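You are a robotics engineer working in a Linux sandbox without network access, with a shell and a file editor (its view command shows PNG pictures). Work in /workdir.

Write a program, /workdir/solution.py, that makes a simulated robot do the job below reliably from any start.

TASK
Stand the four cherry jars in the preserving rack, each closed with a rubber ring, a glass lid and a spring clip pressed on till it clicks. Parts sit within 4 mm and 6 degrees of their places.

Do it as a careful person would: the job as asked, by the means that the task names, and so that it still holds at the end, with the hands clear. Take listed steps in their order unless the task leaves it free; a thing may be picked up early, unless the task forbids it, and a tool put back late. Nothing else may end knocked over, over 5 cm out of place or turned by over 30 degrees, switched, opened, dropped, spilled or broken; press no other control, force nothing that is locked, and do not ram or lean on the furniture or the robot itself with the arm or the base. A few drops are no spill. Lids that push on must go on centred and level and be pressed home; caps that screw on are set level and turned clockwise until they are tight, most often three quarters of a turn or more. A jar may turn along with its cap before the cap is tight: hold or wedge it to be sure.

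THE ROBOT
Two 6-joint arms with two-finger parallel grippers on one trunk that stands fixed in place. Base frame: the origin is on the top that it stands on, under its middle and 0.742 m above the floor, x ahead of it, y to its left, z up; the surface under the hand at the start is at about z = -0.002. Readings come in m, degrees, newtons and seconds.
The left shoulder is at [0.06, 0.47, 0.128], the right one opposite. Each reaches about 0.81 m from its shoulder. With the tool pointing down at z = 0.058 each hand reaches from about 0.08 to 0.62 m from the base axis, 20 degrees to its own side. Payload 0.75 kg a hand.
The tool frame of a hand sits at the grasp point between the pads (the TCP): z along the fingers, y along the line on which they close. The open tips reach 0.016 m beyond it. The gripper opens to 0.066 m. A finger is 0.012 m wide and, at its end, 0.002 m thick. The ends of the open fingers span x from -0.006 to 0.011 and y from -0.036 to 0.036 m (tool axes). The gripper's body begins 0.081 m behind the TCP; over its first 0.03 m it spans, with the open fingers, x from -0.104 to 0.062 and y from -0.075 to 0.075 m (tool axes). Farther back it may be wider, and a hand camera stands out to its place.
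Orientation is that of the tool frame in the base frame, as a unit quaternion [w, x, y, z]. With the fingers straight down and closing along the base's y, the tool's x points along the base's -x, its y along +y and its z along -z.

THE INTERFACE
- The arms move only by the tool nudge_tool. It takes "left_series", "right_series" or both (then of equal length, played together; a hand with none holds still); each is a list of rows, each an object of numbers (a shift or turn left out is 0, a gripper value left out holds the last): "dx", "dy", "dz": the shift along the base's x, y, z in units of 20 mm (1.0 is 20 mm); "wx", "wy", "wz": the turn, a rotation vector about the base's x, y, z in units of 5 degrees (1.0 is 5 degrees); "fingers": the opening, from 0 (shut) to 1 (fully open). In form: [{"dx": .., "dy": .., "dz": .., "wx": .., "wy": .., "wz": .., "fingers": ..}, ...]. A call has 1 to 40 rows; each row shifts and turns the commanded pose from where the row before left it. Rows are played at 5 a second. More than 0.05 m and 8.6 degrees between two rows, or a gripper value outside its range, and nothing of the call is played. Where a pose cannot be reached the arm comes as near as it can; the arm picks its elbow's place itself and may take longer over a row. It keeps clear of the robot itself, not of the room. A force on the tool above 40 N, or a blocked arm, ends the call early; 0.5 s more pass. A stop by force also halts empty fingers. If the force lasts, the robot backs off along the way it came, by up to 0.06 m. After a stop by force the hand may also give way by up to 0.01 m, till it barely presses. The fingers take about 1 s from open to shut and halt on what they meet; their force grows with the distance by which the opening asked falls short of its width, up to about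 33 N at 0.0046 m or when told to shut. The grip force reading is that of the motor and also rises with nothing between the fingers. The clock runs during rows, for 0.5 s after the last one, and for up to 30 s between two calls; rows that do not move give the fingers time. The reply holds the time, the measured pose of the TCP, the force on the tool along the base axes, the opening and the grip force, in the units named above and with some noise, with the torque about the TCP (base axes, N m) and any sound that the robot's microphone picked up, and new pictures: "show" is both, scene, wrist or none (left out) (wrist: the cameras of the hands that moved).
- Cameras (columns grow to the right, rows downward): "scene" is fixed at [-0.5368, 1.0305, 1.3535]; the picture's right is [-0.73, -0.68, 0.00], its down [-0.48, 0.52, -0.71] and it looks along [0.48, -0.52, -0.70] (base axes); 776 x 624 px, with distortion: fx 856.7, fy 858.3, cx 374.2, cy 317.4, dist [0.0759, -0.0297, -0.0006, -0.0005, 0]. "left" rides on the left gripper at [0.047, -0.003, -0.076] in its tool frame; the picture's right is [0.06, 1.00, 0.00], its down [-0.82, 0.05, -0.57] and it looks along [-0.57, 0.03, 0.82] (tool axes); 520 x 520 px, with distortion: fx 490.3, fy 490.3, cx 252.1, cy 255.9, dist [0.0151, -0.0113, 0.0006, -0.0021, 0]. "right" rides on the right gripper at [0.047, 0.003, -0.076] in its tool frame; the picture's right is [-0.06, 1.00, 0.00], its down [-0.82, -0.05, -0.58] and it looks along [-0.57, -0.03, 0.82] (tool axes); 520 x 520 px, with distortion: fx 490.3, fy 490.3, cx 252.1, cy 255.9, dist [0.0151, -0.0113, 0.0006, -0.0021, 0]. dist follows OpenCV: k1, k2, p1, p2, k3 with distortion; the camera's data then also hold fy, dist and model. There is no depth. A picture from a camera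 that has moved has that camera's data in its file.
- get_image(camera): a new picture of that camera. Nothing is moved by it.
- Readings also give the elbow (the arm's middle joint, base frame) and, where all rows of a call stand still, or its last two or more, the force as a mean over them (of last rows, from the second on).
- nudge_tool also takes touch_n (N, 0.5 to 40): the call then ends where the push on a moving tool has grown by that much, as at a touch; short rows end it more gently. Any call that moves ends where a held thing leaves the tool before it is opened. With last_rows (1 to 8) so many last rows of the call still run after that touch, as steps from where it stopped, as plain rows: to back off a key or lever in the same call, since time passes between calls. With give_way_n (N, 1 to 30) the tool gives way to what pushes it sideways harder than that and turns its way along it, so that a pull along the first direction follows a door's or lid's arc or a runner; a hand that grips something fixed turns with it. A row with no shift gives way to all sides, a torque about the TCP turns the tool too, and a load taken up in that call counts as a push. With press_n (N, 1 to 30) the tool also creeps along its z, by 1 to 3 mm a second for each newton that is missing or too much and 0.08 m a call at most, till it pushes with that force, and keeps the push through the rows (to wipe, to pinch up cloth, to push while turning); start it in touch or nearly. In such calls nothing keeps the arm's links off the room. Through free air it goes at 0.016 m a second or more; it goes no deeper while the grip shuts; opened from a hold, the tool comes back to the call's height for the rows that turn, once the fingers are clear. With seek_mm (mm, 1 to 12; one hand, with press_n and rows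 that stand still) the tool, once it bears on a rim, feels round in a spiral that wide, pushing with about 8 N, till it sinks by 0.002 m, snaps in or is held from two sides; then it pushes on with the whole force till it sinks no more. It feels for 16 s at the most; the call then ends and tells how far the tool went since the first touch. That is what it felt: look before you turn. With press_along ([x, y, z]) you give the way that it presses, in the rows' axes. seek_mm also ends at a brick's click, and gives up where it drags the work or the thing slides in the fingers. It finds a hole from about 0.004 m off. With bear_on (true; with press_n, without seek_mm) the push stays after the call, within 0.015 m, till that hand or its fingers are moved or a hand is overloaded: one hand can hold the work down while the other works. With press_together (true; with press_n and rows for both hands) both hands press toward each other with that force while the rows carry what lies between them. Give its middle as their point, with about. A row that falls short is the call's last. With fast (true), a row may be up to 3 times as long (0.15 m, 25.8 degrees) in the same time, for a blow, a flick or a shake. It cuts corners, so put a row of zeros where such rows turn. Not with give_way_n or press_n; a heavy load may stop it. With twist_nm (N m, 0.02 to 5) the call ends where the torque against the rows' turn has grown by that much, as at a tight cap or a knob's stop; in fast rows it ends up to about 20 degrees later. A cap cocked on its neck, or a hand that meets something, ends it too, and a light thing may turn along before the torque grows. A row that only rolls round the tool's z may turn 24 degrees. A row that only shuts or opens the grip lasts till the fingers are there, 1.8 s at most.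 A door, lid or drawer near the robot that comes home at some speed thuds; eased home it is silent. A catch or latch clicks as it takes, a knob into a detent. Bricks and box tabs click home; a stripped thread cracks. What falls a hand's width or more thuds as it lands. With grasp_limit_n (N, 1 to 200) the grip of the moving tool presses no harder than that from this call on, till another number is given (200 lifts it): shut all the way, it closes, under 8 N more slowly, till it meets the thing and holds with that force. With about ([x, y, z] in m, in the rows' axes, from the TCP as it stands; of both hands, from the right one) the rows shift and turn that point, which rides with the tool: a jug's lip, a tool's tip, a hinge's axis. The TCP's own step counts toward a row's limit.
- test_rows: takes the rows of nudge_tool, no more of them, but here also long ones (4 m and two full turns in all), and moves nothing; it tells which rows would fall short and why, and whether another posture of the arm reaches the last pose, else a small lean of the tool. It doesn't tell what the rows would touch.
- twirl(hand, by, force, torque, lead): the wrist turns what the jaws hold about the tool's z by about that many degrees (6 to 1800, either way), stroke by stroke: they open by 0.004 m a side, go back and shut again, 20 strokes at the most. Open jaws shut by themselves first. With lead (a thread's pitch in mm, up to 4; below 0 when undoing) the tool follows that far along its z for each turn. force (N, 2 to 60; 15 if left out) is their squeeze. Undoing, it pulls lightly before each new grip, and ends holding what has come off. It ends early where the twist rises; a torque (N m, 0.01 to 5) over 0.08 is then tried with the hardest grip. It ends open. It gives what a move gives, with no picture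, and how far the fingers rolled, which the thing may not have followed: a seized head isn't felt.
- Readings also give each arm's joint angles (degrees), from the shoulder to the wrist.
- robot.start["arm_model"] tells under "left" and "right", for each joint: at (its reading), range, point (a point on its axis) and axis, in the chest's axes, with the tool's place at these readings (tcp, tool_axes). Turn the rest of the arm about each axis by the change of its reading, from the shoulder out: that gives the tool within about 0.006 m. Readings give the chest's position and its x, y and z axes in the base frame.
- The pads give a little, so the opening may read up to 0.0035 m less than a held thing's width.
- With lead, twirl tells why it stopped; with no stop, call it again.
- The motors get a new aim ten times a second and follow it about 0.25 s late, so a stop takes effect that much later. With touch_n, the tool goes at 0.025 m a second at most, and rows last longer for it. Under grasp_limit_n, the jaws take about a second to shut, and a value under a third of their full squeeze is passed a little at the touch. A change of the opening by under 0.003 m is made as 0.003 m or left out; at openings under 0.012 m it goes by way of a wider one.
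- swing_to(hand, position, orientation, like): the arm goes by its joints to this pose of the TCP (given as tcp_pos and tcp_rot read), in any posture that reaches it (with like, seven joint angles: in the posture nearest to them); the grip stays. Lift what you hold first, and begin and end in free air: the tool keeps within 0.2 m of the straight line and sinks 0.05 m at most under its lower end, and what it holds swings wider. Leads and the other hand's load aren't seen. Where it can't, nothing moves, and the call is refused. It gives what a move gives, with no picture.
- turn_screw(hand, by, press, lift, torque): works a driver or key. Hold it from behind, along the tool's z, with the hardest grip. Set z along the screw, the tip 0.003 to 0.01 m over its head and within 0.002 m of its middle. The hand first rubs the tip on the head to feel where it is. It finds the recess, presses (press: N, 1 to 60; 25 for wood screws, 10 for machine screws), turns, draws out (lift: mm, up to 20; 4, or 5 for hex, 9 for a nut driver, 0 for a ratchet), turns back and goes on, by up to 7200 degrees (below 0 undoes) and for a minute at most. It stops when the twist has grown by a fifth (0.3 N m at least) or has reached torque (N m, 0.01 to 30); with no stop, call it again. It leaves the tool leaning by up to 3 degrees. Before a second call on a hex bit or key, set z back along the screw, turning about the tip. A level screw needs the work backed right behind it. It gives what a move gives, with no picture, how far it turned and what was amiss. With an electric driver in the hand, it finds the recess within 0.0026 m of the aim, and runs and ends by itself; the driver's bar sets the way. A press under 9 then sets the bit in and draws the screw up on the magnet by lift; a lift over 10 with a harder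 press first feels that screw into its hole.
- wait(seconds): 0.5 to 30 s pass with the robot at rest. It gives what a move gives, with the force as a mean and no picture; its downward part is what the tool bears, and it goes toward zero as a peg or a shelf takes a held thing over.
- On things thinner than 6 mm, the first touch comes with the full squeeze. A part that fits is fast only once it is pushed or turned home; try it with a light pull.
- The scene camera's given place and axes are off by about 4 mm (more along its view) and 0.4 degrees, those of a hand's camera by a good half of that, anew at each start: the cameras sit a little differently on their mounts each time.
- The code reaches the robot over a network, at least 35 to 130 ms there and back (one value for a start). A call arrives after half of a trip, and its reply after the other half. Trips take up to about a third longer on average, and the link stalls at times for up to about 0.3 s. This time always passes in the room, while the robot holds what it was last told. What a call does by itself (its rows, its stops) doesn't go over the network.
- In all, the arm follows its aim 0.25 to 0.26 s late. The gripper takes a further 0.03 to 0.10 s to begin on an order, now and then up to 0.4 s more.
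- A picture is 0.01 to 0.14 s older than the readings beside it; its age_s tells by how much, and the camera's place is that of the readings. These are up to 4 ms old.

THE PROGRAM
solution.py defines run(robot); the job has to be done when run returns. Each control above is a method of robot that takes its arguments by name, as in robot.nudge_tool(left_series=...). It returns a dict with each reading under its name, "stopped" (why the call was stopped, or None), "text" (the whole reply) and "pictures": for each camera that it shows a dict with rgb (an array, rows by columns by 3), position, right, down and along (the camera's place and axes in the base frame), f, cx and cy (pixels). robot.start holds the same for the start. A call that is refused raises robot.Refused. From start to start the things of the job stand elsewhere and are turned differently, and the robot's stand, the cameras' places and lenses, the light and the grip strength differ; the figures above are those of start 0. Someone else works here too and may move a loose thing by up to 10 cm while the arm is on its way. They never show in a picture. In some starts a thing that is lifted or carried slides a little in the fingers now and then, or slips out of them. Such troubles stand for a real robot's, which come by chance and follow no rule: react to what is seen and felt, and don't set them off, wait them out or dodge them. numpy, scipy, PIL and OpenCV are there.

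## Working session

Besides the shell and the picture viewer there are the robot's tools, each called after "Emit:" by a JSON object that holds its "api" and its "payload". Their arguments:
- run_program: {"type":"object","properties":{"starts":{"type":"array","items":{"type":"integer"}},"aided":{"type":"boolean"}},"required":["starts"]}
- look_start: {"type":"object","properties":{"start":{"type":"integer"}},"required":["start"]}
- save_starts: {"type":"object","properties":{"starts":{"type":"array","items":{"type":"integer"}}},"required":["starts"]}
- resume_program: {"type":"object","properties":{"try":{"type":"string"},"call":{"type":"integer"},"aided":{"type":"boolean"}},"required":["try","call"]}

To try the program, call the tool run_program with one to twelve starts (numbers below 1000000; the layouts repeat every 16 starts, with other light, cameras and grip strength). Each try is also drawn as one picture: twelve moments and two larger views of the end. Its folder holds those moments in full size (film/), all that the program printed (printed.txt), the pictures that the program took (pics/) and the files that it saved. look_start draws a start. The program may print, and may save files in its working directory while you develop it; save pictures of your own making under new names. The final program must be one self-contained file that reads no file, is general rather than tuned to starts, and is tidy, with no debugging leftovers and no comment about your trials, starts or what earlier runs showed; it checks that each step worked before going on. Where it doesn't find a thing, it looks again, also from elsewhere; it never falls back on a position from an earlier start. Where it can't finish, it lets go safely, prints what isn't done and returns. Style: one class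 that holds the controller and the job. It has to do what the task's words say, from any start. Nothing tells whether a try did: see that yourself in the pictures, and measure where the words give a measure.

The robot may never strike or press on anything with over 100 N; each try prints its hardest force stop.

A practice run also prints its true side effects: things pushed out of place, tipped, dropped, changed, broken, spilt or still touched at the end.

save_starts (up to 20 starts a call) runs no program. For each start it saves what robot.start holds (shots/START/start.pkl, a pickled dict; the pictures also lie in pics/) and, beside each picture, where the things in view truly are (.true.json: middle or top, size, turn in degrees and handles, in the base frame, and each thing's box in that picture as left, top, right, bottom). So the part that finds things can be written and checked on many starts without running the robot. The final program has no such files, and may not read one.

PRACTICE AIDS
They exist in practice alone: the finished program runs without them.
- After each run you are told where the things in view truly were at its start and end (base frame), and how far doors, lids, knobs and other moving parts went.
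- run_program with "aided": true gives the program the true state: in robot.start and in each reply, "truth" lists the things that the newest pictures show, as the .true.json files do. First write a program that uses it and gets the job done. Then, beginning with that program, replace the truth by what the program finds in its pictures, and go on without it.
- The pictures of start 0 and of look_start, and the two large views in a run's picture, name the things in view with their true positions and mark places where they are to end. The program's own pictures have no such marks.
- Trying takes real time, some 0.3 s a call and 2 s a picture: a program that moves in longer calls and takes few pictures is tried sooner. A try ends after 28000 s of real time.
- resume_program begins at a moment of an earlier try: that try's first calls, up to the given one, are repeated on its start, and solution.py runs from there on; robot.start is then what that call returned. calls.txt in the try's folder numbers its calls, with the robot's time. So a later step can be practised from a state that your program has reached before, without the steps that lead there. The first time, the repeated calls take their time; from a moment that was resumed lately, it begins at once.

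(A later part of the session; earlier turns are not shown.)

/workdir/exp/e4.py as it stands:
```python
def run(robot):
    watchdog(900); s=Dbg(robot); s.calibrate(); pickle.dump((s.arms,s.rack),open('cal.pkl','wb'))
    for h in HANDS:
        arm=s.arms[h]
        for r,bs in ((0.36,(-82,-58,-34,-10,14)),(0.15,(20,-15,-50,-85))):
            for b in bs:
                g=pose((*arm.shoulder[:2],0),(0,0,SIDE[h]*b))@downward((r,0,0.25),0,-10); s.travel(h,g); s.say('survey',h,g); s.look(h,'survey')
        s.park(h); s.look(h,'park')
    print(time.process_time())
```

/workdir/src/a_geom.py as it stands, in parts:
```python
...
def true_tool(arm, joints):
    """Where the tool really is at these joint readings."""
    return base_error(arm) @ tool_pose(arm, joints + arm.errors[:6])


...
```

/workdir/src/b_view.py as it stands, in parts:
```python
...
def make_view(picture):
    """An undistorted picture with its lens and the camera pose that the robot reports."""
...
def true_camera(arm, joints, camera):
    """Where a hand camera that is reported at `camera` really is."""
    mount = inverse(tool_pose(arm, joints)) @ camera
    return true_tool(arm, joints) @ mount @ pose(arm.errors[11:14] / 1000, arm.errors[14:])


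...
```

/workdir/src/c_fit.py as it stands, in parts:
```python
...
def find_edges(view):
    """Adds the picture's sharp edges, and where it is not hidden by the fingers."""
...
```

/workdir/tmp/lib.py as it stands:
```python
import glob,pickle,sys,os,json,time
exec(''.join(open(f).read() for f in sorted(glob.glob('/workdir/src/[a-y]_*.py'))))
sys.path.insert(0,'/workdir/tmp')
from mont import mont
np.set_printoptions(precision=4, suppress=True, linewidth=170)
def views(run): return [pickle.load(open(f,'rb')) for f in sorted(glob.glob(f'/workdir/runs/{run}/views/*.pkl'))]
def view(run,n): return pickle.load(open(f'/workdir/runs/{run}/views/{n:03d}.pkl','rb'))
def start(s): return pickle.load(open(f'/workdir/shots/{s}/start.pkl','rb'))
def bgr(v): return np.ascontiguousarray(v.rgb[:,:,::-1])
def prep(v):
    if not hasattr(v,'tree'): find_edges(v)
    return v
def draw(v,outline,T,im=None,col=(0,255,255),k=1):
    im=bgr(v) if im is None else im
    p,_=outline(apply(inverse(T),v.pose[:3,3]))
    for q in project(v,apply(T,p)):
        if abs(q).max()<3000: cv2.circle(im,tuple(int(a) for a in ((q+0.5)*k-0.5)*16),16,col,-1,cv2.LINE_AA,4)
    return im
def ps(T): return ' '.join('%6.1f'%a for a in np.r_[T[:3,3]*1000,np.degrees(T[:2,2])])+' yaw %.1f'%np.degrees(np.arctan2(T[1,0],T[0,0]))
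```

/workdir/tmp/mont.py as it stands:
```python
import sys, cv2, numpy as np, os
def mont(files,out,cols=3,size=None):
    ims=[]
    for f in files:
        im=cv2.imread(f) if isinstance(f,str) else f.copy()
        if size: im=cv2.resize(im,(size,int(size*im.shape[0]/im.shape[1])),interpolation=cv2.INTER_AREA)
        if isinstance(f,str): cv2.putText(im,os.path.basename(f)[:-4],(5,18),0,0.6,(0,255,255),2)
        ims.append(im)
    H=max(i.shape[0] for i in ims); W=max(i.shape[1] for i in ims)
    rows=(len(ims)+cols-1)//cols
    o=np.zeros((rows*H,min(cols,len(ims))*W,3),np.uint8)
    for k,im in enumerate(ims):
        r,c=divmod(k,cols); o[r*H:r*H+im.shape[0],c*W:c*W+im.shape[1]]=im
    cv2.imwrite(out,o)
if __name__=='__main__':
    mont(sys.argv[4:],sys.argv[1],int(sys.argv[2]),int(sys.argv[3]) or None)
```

Emit:
{"api": "run_program", "payload": {"starts": [0,3,4,5,6,10,12,14], "aided": true}}

```text
start 0: the program ran to its end; ended at 143 s after 86 calls; force stops 0; side effects: none; picture: runs/010_start0/film.png
truly, at the start (base frame, m): preserving rack middle [0.376, 0.057, 0.055], turned -76.0 degrees; cherry jar middle [0.427, 0.266, 0.043], turned -85.0 degrees; rubber ring middle [0.256, -0.14, 0.023], turned -85.0 degrees; glass lid middle [0.491, -0.234, 0.012], turned -49.0 degrees; cherry jar middle [0.382, 0.342, 0.043], turned 75.0 degrees; rubber ring middle [0.265, -0.238, 0.023], turned -85.0 degrees; glass lid middle [0.299, -0.191, 0.012], turned -178.0 degrees; cherry jar middle [0.405, 0.537, 0.035], turned 118.0 degrees; rubber ring middle [0.273, -0.335, 0.023], turned -85.0 degrees; glass lid middle [0.443, -0.105, 0.012], turned -37.0 degrees; cherry jar middle [0.329, 0.236, 0.043], turned 140.0 degrees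; rubber ring middle [0.351, -0.132, 0.023], turned -85.0 degrees; glass lid middle [0.398, -0.279, 0.012], turned 107.0 degrees; spring clip middle [0.212, 0.511, 0.012], turned -173.0 degrees; spring clip middle [0.183, 0.212, 0.011], turned -13.0 degrees; spring clip middle [0.159, 0.311, 0.012], turned -81.0 degrees
truly, at the end (base frame, m): preserving rack middle [0.376, 0.057, 0.055], turned -76.0 degrees; cherry jar middle [0.427, 0.266, 0.043], turned -85.0 degrees; rubber ring middle [0.256, -0.14, 0.023], turned -85.0 degrees; glass lid middle [0.491, -0.234, 0.012], turned -49.0 degrees; cherry jar middle [0.382, 0.342, 0.043], turned 75.0 degrees; rubber ring middle [0.265, -0.238, 0.023], turned -85.0 degrees; glass lid middle [0.299, -0.191, 0.012], turned -178.0 degrees; cherry jar middle [0.405, 0.537, 0.035], turned 118.0 degrees; rubber ring middle [0.273, -0.335, 0.023], turned -85.0 degrees; glass lid middle [0.443, -0.105, 0.012], turned -37.0 degrees; cherry jar middle [0.329, 0.236, 0.043], turned 140.0 degrees; rubber ring middle [0.351, -0.132, 0.023], turned -85.0 degrees; glass lid middle [0.398, -0.279, 0.012], turned 107.0 degrees; spring clip middle [0.212, 0.511, 0.012], turned -173.0 degrees; spring clip middle [0.183, 0.212, 0.011], turned -13.0 degrees; spring clip middle [0.159, 0.311, 0.012], turned -81.0 degrees
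sightings 19 [0.5082 0.5409 0.7241 0.5326 0.9887 0.6328] [0.3782 0.0599 0.007 ] [ 0.      0.     14.4771]
5.146968725

start 3: the program ran to its end; ended at 141 s after 86 calls; force stops 0; side effects: none; picture: runs/010_start3/film.png
truly, at the start (base frame, m): preserving rack middle [0.389, -0.047, 0.056], turned -89.0 degrees; cherry jar middle [0.45, 0.116, 0.044], turned 172.0 degrees; rubber ring middle [0.292, -0.24, 0.024], turned -81.0 degrees; glass lid middle [0.557, -0.457, 0.01], turned -85.0 degrees; cherry jar middle [0.474, 0.253, 0.044], turned -48.0 degrees; rubber ring middle [0.308, -0.336, 0.024], turned -81.0 degrees; glass lid middle [0.527, -0.307, 0.013], turned 37.0 degrees; cherry jar middle [0.394, 0.379, 0.044], turned 144.0 degrees; rubber ring middle [0.323, -0.433, 0.024], turned -81.0 degrees; glass lid middle [0.447, -0.209, 0.013], turned -54.0 degrees; cherry jar middle [0.341, 0.143, 0.044], turned 51.0 degrees; rubber ring middle [0.386, -0.225, 0.024], turned -81.0 degrees; glass lid middle [0.437, -0.361, 0.013], turned -53.0 degrees; spring clip middle [0.183, 0.344, 0.012], turned 28.0 degrees; spring clip middle [0.174, 0.249, 0.01], turned -159.0 degrees; spring clip middle [0.158, 0.053, 0.006], turned 156.0 degrees
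truly, at the end (base frame, m): preserving rack middle [0.389, -0.047, 0.056], turned -89.0 degrees; cherry jar middle [0.45, 0.117, 0.044], turned 173.0 degrees; rubber ring middle [0.292, -0.24, 0.024], turned -81.0 degrees; glass lid middle [0.557, -0.457, 0.01], turned -85.0 degrees; cherry jar middle [0.474, 0.253, 0.044], turned -48.0 degrees; rubber ring middle [0.308, -0.336, 0.024], turned -81.0 degrees; glass lid middle [0.527, -0.307, 0.013], turned 37.0 degrees; cherry jar middle [0.394, 0.379, 0.044], turned 144.0 degrees; rubber ring middle [0.323, -0.433, 0.024], turned -81.0 degrees; glass lid middle [0.447, -0.209, 0.013], turned -54.0 degrees; cherry jar middle [0.341, 0.143, 0.044], turned 51.0 degrees; rubber ring middle [0.386, -0.225, 0.024], turned -81.0 degrees; glass lid middle [0.437, -0.361, 0.013], turned -53.0 degrees; spring clip middle [0.183, 0.344, 0.012], turned 28.0 degrees; spring clip middle [0.174, 0.249, 0.01], turned -159.0 degrees; spring clip middle [0.158, 0.053, 0.006], turned 156.0 degrees
sightings 20 [0.369  0.345  0.2917 0.5242 0.6255 0.783 ] [ 0.3925 -0.0434  0.0069] [0.     0.     1.1678]
5.213719338

start 4: the program ran to its end; ended at 141 s after 86 calls; force stops 0; side effects: none; picture: runs/010_start4/film.png
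truly, at the start (base frame, m): preserving rack middle [0.368, 0.031, 0.054], turned -4.0 degrees; cherry jar middle [0.494, 0.226, 0.041], turned -95.0 degrees; rubber ring middle [0.246, -0.138, 0.022], turned -94.0 degrees; glass lid middle [0.383, -0.368, 0.011], turned -10.0 degrees; cherry jar middle [0.404, 0.498, 0.038], turned 63.0 degrees; rubber ring middle [0.239, -0.236, 0.022], turned -94.0 degrees; glass lid middle [0.295, -0.196, 0.011], turned -13.0 degrees; cherry jar middle [0.436, 0.363, 0.041], turned 172.0 degrees; rubber ring middle [0.232, -0.333, 0.022], turned -94.0 degrees; glass lid middle [0.426, -0.144, 0.011], turned 12.0 degrees; cherry jar middle [0.4, 0.235, 0.041], turned -95.0 degrees; rubber ring middle [0.341, -0.145, 0.022], turned -94.0 degrees; glass lid middle [0.302, -0.286, 0.011], turned -151.0 degrees; spring clip middle [0.257, 0.392, 0.009], turned -30.0 degrees; spring clip middle [0.278, 0.333, 0.012], turned 24.0 degrees; spring clip middle [0.244, 0.263, 0.009], turned -157.0 degrees
truly, at the end (base frame, m): preserving rack middle [0.368, 0.031, 0.054], turned -4.0 degrees; cherry jar middle [0.494, 0.226, 0.041], turned -95.0 degrees; rubber ring middle [0.246, -0.138, 0.022], turned -94.0 degrees; glass lid middle [0.383, -0.368, 0.011], turned -10.0 degrees; cherry jar middle [0.404, 0.498, 0.038], turned 63.0 degrees; rubber ring middle [0.239, -0.236, 0.022], turned -94.0 degrees; glass lid middle [0.295, -0.196, 0.011], turned -13.0 degrees; cherry jar middle [0.436, 0.363, 0.041], turned 172.0 degrees; rubber ring middle [0.232, -0.333, 0.022], turned -94.0 degrees; glass lid middle [0.426, -0.144, 0.011], turned 12.0 degrees; cherry jar middle [0.4, 0.235, 0.041], turned -95.0 degrees; rubber ring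 middle [0.341, -0.145, 0.022], turned -94.0 degrees; glass lid middle [0.302, -0.286, 0.011], turned -151.0 degrees; spring clip middle [0.257, 0.392, 0.009], turned -30.0 degrees; spring clip middle [0.278, 0.333, 0.012], turned 24.0 degrees; spring clip middle [0.244, 0.263, 0.009], turned -157.0 degrees
sightings 20 [0.5592 0.5056 0.2043 0.7501 0.9579 0.7462] [0.365  0.0317 0.005 ] [ 0.      0.     -3.8224]
5.189229856

start 5: the program ran to its end; ended at 155 s after 86 calls; force stops 0; side effects: none; picture: runs/010_start5/film.png
truly, at the start (base frame, m): preserving rack middle [0.333, -0.02, 0.055], turned -93.0 degrees; cherry jar middle [0.436, 0.161, 0.042], turned -127.0 degrees; rubber ring middle [0.238, -0.197, 0.023], turned -93.0 degrees; glass lid middle [0.442, -0.44, 0.012], turned -172.0 degrees; cherry jar middle [0.501, 0.253, 0.042], turned 13.0 degrees; rubber ring middle [0.233, -0.294, 0.023], turned -93.0 degrees; glass lid middle [0.422, -0.305, 0.012], turned -93.0 degrees; cherry jar middle [0.378, 0.358, 0.042], turned -162.0 degrees; rubber ring middle [0.227, -0.392, 0.023], turned -93.0 degrees; glass lid middle [0.412, -0.172, 0.012], turned -99.0 degrees; cherry jar middle [0.354, 0.161, 0.042], turned -93.0 degrees; rubber ring middle [0.333, -0.202, 0.023], turned -93.0 degrees; glass lid middle [0.295, -0.293, 0.012], turned 132.0 degrees; spring clip middle [0.237, 0.43, 0.012], turned 178.0 degrees; spring clip middle [0.092, 0.162, 0.005], turned -22.0 degrees; spring clip middle [0.255, 0.135, 0.013], turned -89.0 degrees
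truly, at the end (base frame, m): preserving rack middle [0.333, -0.02, 0.055], turned -93.0 degrees; cherry jar middle [0.436, 0.161, 0.042], turned -127.0 degrees; rubber ring middle [0.238, -0.197, 0.023], turned -93.0 degrees; glass lid middle [0.442, -0.44, 0.012], turned -172.0 degrees; cherry jar middle [0.501, 0.253, 0.042], turned 13.0 degrees; rubber ring middle [0.233, -0.294, 0.023], turned -93.0 degrees; glass lid middle [0.422, -0.305, 0.012], turned -93.0 degrees; cherry jar middle [0.378, 0.358, 0.042], turned -162.0 degrees; rubber ring middle [0.227, -0.392, 0.023], turned -93.0 degrees; glass lid middle [0.412, -0.172, 0.012], turned -99.0 degrees; cherry jar middle [0.354, 0.161, 0.042], turned -93.0 degrees; rubber ring middle [0.333, -0.202, 0.023], turned -93.0 degrees; glass lid middle [0.295, -0.293, 0.012], turned 132.0 degrees; spring clip middle [0.237, 0.43, 0.012], turned 178.0 degrees; spring clip middle [0.092, 0.162, 0.005], turned -22.0 degrees; spring clip middle [0.255, 0.135, 0.013], turned -89.0 degrees
sightings 20 [0.802  0.414  0.6137 0.6537 0.8033 0.7827] [ 0.3301 -0.016   0.0065] [ 0.      0.     -3.1235]
5.514585315

start 6: the program ran to its end; ended at 145 s after 86 calls; force stops 0; side effects: none; picture: runs/010_start6/film.png
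truly, at the start (base frame, m): preserving rack middle [0.307, 0.072, 0.049], turned 85.0 degrees; cherry jar middle [0.424, 0.251, 0.037], turned -91.0 degrees; rubber ring middle [0.229, -0.11, 0.018], turned -91.0 degrees; glass lid middle [0.431, -0.321, 0.006], turned -31.0 degrees; cherry jar middle [0.385, 0.356, 0.037], turned 105.0 degrees; rubber ring middle [0.227, -0.208, 0.018], turned -91.0 degrees; glass lid middle [0.317, -0.185, 0.006], turned -162.0 degrees; cherry jar middle [0.443, 0.468, 0.037], turned 86.0 degrees; rubber ring middle [0.225, -0.306, 0.018], turned -91.0 degrees; glass lid middle [0.408, -0.086, 0.006], turned -80.0 degrees; cherry jar middle [0.329, 0.253, 0.037], turned -91.0 degrees; rubber ring middle [0.323, -0.111, 0.018], turned -91.0 degrees; glass lid middle [0.175, -0.383, -0.002], turned 98.0 degrees; spring clip middle [0.114, 0.223, -0.001], turned 93.0 degrees; spring clip middle [0.18, 0.333, 0.005], turned -152.0 degrees; preserving fittings board middle [0.322, -0.209, 0.006], turned -91.0 degrees
truly, at the end (base frame, m): preserving rack middle [0.307, 0.072, 0.049], turned 85.0 degrees; cherry jar middle [0.424, 0.251, 0.037], turned -91.0 degrees; rubber ring middle [0.229, -0.11, 0.018], turned -91.0 degrees; glass lid middle [0.431, -0.321, 0.006], turned -31.0 degrees; cherry jar middle [0.385, 0.356, 0.037], turned 105.0 degrees; rubber ring middle [0.227, -0.208, 0.018], turned -91.0 degrees; glass lid middle [0.317, -0.185, 0.006], turned -162.0 degrees; cherry jar middle [0.443, 0.468, 0.037], turned 86.0 degrees; rubber ring middle [0.225, -0.306, 0.018], turned -91.0 degrees; glass lid middle [0.408, -0.086, 0.006], turned -80.0 degrees; cherry jar middle [0.329, 0.253, 0.037], turned -91.0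 degrees; rubber ring middle [0.323, -0.111, 0.018], turned -91.0 degrees; glass lid middle [0.175, -0.383, -0.002], turned 98.0 degrees; spring clip middle [0.242, 0.434, 0.007], turned -55.0 degrees; spring clip middle [0.114, 0.223, -0.001], turned 93.0 degrees; spring clip middle [0.18, 0.333, 0.005], turned -152.0 degrees
sightings 20 [0.5416 0.4043 0.31   0.5517 0.533  0.6272] [0.3071 0.0707 0.0009] [ 0.      0.     -5.5405]
5.666224839

start 10: the program ran to its end; ended at 142 s after 86 calls; force stops 0; side effects: none; picture: runs/010_start10/film.png
truly, at the start (base frame, m): preserving rack middle [0.401, -0.006, 0.051], turned 174.0 degrees; cherry jar middle [0.466, 0.179, 0.039], turned -91.0 degrees; rubber ring middle [0.22, -0.172, 0.02], turned -93.0 degrees; glass lid middle [0.449, -0.336, 0.008], turned 68.0 degrees; cherry jar middle [0.572, 0.289, 0.022], turned 71.0 degrees; rubber ring middle [0.214, -0.27, 0.02], turned -93.0 degrees; glass lid middle [0.347, -0.286, 0.008], turned -22.0 degrees; cherry jar middle [0.433, 0.417, 0.039], turned -79.0 degrees; rubber ring middle [0.208, -0.368, 0.02], turned -93.0 degrees; glass lid middle [0.409, -0.183, 0.008], turned -93.0 degrees; cherry jar middle [0.371, 0.212, 0.039], turned 112.0 degrees; rubber ring middle [0.315, -0.178, 0.02], turned -93.0 degrees; glass lid middle [0.317, -0.398, 0.008], turned 0.0 degrees; spring clip middle [0.225, 0.411, 0.007], turned -31.0 degrees; spring clip middle [0.121, 0.159, 0.001], turned 121.0 degrees; spring clip middle [0.272, 0.267, 0.009], turned 154.0 degrees
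truly, at the end (base frame, m): preserving rack middle [0.401, -0.006, 0.051], turned 174.0 degrees; cherry jar middle [0.466, 0.179, 0.039], turned -91.0 degrees; rubber ring middle [0.22, -0.172, 0.02], turned -93.0 degrees; glass lid middle [0.449, -0.336, 0.008], turned 68.0 degrees; cherry jar middle [0.572, 0.289, 0.022], turned 71.0 degrees; rubber ring middle [0.214, -0.27, 0.02], turned -93.0 degrees; glass lid middle [0.347, -0.286, 0.008], turned -22.0 degrees; cherry jar middle [0.433, 0.417, 0.039], turned -79.0 degrees; rubber ring middle [0.208, -0.368, 0.02], turned -93.0 degrees; glass lid middle [0.409, -0.183, 0.008], turned -93.0 degrees; cherry jar middle [0.371, 0.212, 0.039], turned 112.0 degrees; rubber ring middle [0.315, -0.178, 0.02], turned -93.0 degrees; glass lid middle [0.317, -0.398, 0.008], turned 0.0 degrees; spring clip middle [0.121, 0.159, 0.001], turned 121.0 degrees; spring clip middle [0.272, 0.267, 0.009], turned 154.0 degrees; spring clip middle [0.425, 0.326, 0.009], turned -138.0 degrees
sightings 20 [0.4602 0.4839 0.782  0.7524 0.7512 0.7495] [ 0.4023 -0.0048  0.0021] [ 0.      0.     -5.9947]
5.145962143

start 12: the program ran to its end; ended at 151 s after 86 calls; force stops 0; side effects: none; picture: runs/010_start12/film.png
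truly, at the start (base frame, m): preserving rack middle [0.333, 0.041, 0.055], turned -92.0 degrees; cherry jar middle [0.44, 0.206, 0.043], turned 26.0 degrees; rubber ring middle [0.25, -0.152, 0.023], turned -92.0 degrees; glass lid middle [0.469, -0.428, 0.008], turned -118.0 degrees; cherry jar middle [0.376, 0.294, 0.043], turned -82.0 degrees; rubber ring middle [0.247, -0.25, 0.023], turned -92.0 degrees; glass lid middle [0.353, -0.212, 0.012], turned 105.0 degrees; cherry jar middle [0.573, 0.428, 0.025], turned -95.0 degrees; glass lid middle [0.44, -0.157, 0.012], turned -92.0 degrees; cherry jar middle [0.355, 0.21, 0.043], turned -92.0 degrees; rubber ring middle [0.345, -0.154, 0.023], turned -92.0 degrees; glass lid middle [0.431, -0.322, 0.012], turned 175.0 degrees; spring clip middle [0.213, 0.43, 0.01], turned -106.0 degrees; spring clip middle [0.257, 0.182, 0.013], turned 179.0 degrees; spring clip middle [0.191, 0.338, 0.01], turned 158.0 degrees; spring clip middle [0.291, 0.317, 0.013], turned 74.0 degrees
truly, at the end (base frame, m): preserving rack middle [0.333, 0.041, 0.055], turned -92.0 degrees; cherry jar middle [0.44, 0.206, 0.043], turned 26.0 degrees; rubber ring middle [0.25, -0.152, 0.023], turned -92.0 degrees; glass lid middle [0.469, -0.428, 0.008], turned -118.0 degrees; cherry jar middle [0.376, 0.294, 0.043], turned -82.0 degrees; rubber ring middle [0.247, -0.25, 0.023], turned -92.0 degrees; glass lid middle [0.353, -0.212, 0.012], turned 105.0 degrees; cherry jar middle [0.573, 0.428, 0.025], turned -95.0 degrees; rubber ring middle [0.244, -0.348, 0.023], turned -92.0 degrees; glass lid middle [0.44, -0.157, 0.012], turned -92.0 degrees; cherry jar middle [0.355, 0.21, 0.043], turned -92.0 degrees; rubber ring middle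 [0.345, -0.154, 0.023], turned -92.0 degrees; glass lid middle [0.431, -0.322, 0.012], turned 175.0 degrees; spring clip middle [0.213, 0.43, 0.01], turned -106.0 degrees; spring clip middle [0.257, 0.182, 0.013], turned 179.0 degrees; spring clip middle [0.191, 0.338, 0.01], turned 158.0 degrees
sightings 20 [0.4217 0.4037 0.3004 0.5249 0.4493 0.5596] [0.3376 0.0405 0.0067] [ 0.      0.     -1.6712]
5.614559168

start 14: the program ran to its end; ended at 147 s after 86 calls; force stops 0; side effects: none; picture: runs/010_start14/film.png
truly, at the start (base frame, m): preserving rack middle [0.366, 0.088, 0.05], turned -91.0 degrees; cherry jar middle [0.438, 0.269, 0.038], turned -87.0 degrees; rubber ring middle [0.254, -0.098, 0.018], turned -90.0 degrees; glass lid middle [0.45, -0.355, 0.005], turned 91.0 degrees; cherry jar middle [0.306, 0.572, 0.021], turned -6.0 degrees; rubber ring middle [0.254, -0.196, 0.018], turned -90.0 degrees; glass lid middle [0.432, -0.234, 0.007], turned 127.0 degrees; cherry jar middle [0.438, 0.533, 0.034], turned -53.0 degrees; rubber ring middle [0.254, -0.294, 0.018], turned -90.0 degrees; glass lid middle [0.435, -0.091, 0.007], turned 158.0 degrees; cherry jar middle [0.318, 0.291, 0.038], turned 78.0 degrees; rubber ring middle [0.349, -0.098, 0.018], turned -90.0 degrees; glass lid middle [0.316, -0.253, 0.007], turned 162.0 degrees; spring clip middle [0.205, 0.492, 0.008], turned -68.0 degrees; spring clip middle [0.243, 0.358, 0.015], turned -87.0 degrees; spring clip middle [0.179, 0.321, 0.005], turned -140.0 degrees
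truly, at the end (base frame, m): preserving rack middle [0.366, 0.088, 0.05], turned -91.0 degrees; cherry jar middle [0.438, 0.269, 0.038], turned -87.0 degrees; rubber ring middle [0.254, -0.098, 0.018], turned -90.0 degrees; glass lid middle [0.45, -0.355, 0.005], turned 91.0 degrees; cherry jar middle [0.306, 0.572, 0.021], turned -6.0 degrees; rubber ring middle [0.254, -0.196, 0.018], turned -90.0 degrees; glass lid middle [0.432, -0.234, 0.007], turned 127.0 degrees; cherry jar middle [0.438, 0.533, 0.034], turned -53.0 degrees; rubber ring middle [0.254, -0.294, 0.018], turned -90.0 degrees; glass lid middle [0.435, -0.091, 0.007], turned 158.0 degrees; cherry jar middle [0.318, 0.291, 0.038], turned 78.0 degrees; rubber ring middle [0.349, -0.098, 0.018], turned -90.0 degrees; glass lid middle [0.316, -0.253, 0.007], turned 162.0 degrees; spring clip middle [0.205, 0.492, 0.008], turned -68.0 degrees; spring clip middle [0.243, 0.358, 0.015], turned -87.0 degrees; spring clip middle [0.179, 0.321, 0.005], turned -140.0 degrees
sightings 20 [0.4817 0.5978 1.4094 1.5911 1.5671 0.8749] [0.3685 0.0927 0.0013] [ 0.      0.     -0.1632]
5.127843131
```

```bash
cd /workdir
cat >> tmp/lib.py <<'E'
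def V(run,idx=None):
    d=f'/workdir/runs/{run}'; P=[f for f in glob.glob(d+'/pics/*.png') if 'scene' not in f and int(os.path.basename(f).split('_')[0])>0]
    P.sort(key=lambda f:int(os.path.basename(f).split('_')[0])); M=sorted(glob.glob(d+'/views/*.pkl')); out=[]
    M=[pickle.load(open(m,'rb')) for m in M] if M else pickle.load(open(d+'/views.pkl','rb'))
    if len(P)!=len(M): print('count mismatch',len(P),len(M))
    arms,rack=pickle.load(open(d+'/cal.pkl','rb')) if os.path.exists(d+'/cal.pkl') else (None,None)
    for i in (range(len(M)) if idx is None else idx):
        v=M[i]; j=json.load(open(P[i][:-3]+'json')); j['rgb']=cv2.imread(P[i])[:,:,::-1]; v.rgb=make_view(j).rgb; v.n=i
        if arms: v.pose=true_camera(arms[v.hand],v.joints,v.reported); v.tool=true_tool(arms[v.hand],v.joints); v.rack0=rack
        find_edges(v); out.append(v)
    return out
def truths(s):
    T={}
    for f in glob.glob(f'/workdir/shots/{s%16}/pics/*.true.json'):
        for t in json.load(open(f))['things']: T[(t['name'],tuple(t['centre']))]=t
    return list(T.values())
E
cat runs/010_start3/log.txt | cut -c1-70 | head -9; cd tmp; python3 - <<'E'
from lib import *
v=V('010_start3'); mont([bgr(x) for x in v[20:30]]+[bgr(x) for x in V('010_start0')[20:30]],'m.png',5,320)
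E
```

```text
  85.2 v20 survey l err [0.4 1.5 3.3] [-0.4  0.2  0.2] F [0.1, -3.6, 1
  88.0 v21 survey l err [ 2.2 -0.8 -0.5] [-0.1 -0.   0.3] F [3.0, -3.8
  90.5 v22 survey l err [ 0.9  0.9 -1.7] [0.2 0.  0. ] F [2.5, -1.8, 0
  92.9 v23 survey l err [ 1.3 -0.7  2. ] [ 0.  -0.3  0. ] F [2.2, -0.7
  95.6 v24 survey l err [ 1.  -0.3  0.4] [-0.1 -0.1 -0.2] F [4.4, 0.7,
  99.1 v25 survey l err [-0.9 -0.2  0.7] [ 0.2 -0.2 -0.1] F [3.3, -0.3
 102.2 v26 survey l err [ 0.1  0.3 -1.2] [-0.1  0.4 -0. ] F [-1.7, -0.
 105.2 v27 survey l err [-0.5 -0.9  2.2] [-0.3 -0.4 -0.2] F [-0.7, 0.7
 108.3 v28 survey l err [-0.3 -1.1 -0.7] [ 0.3  0.3 -0.3] F [0.5, -1.0
```

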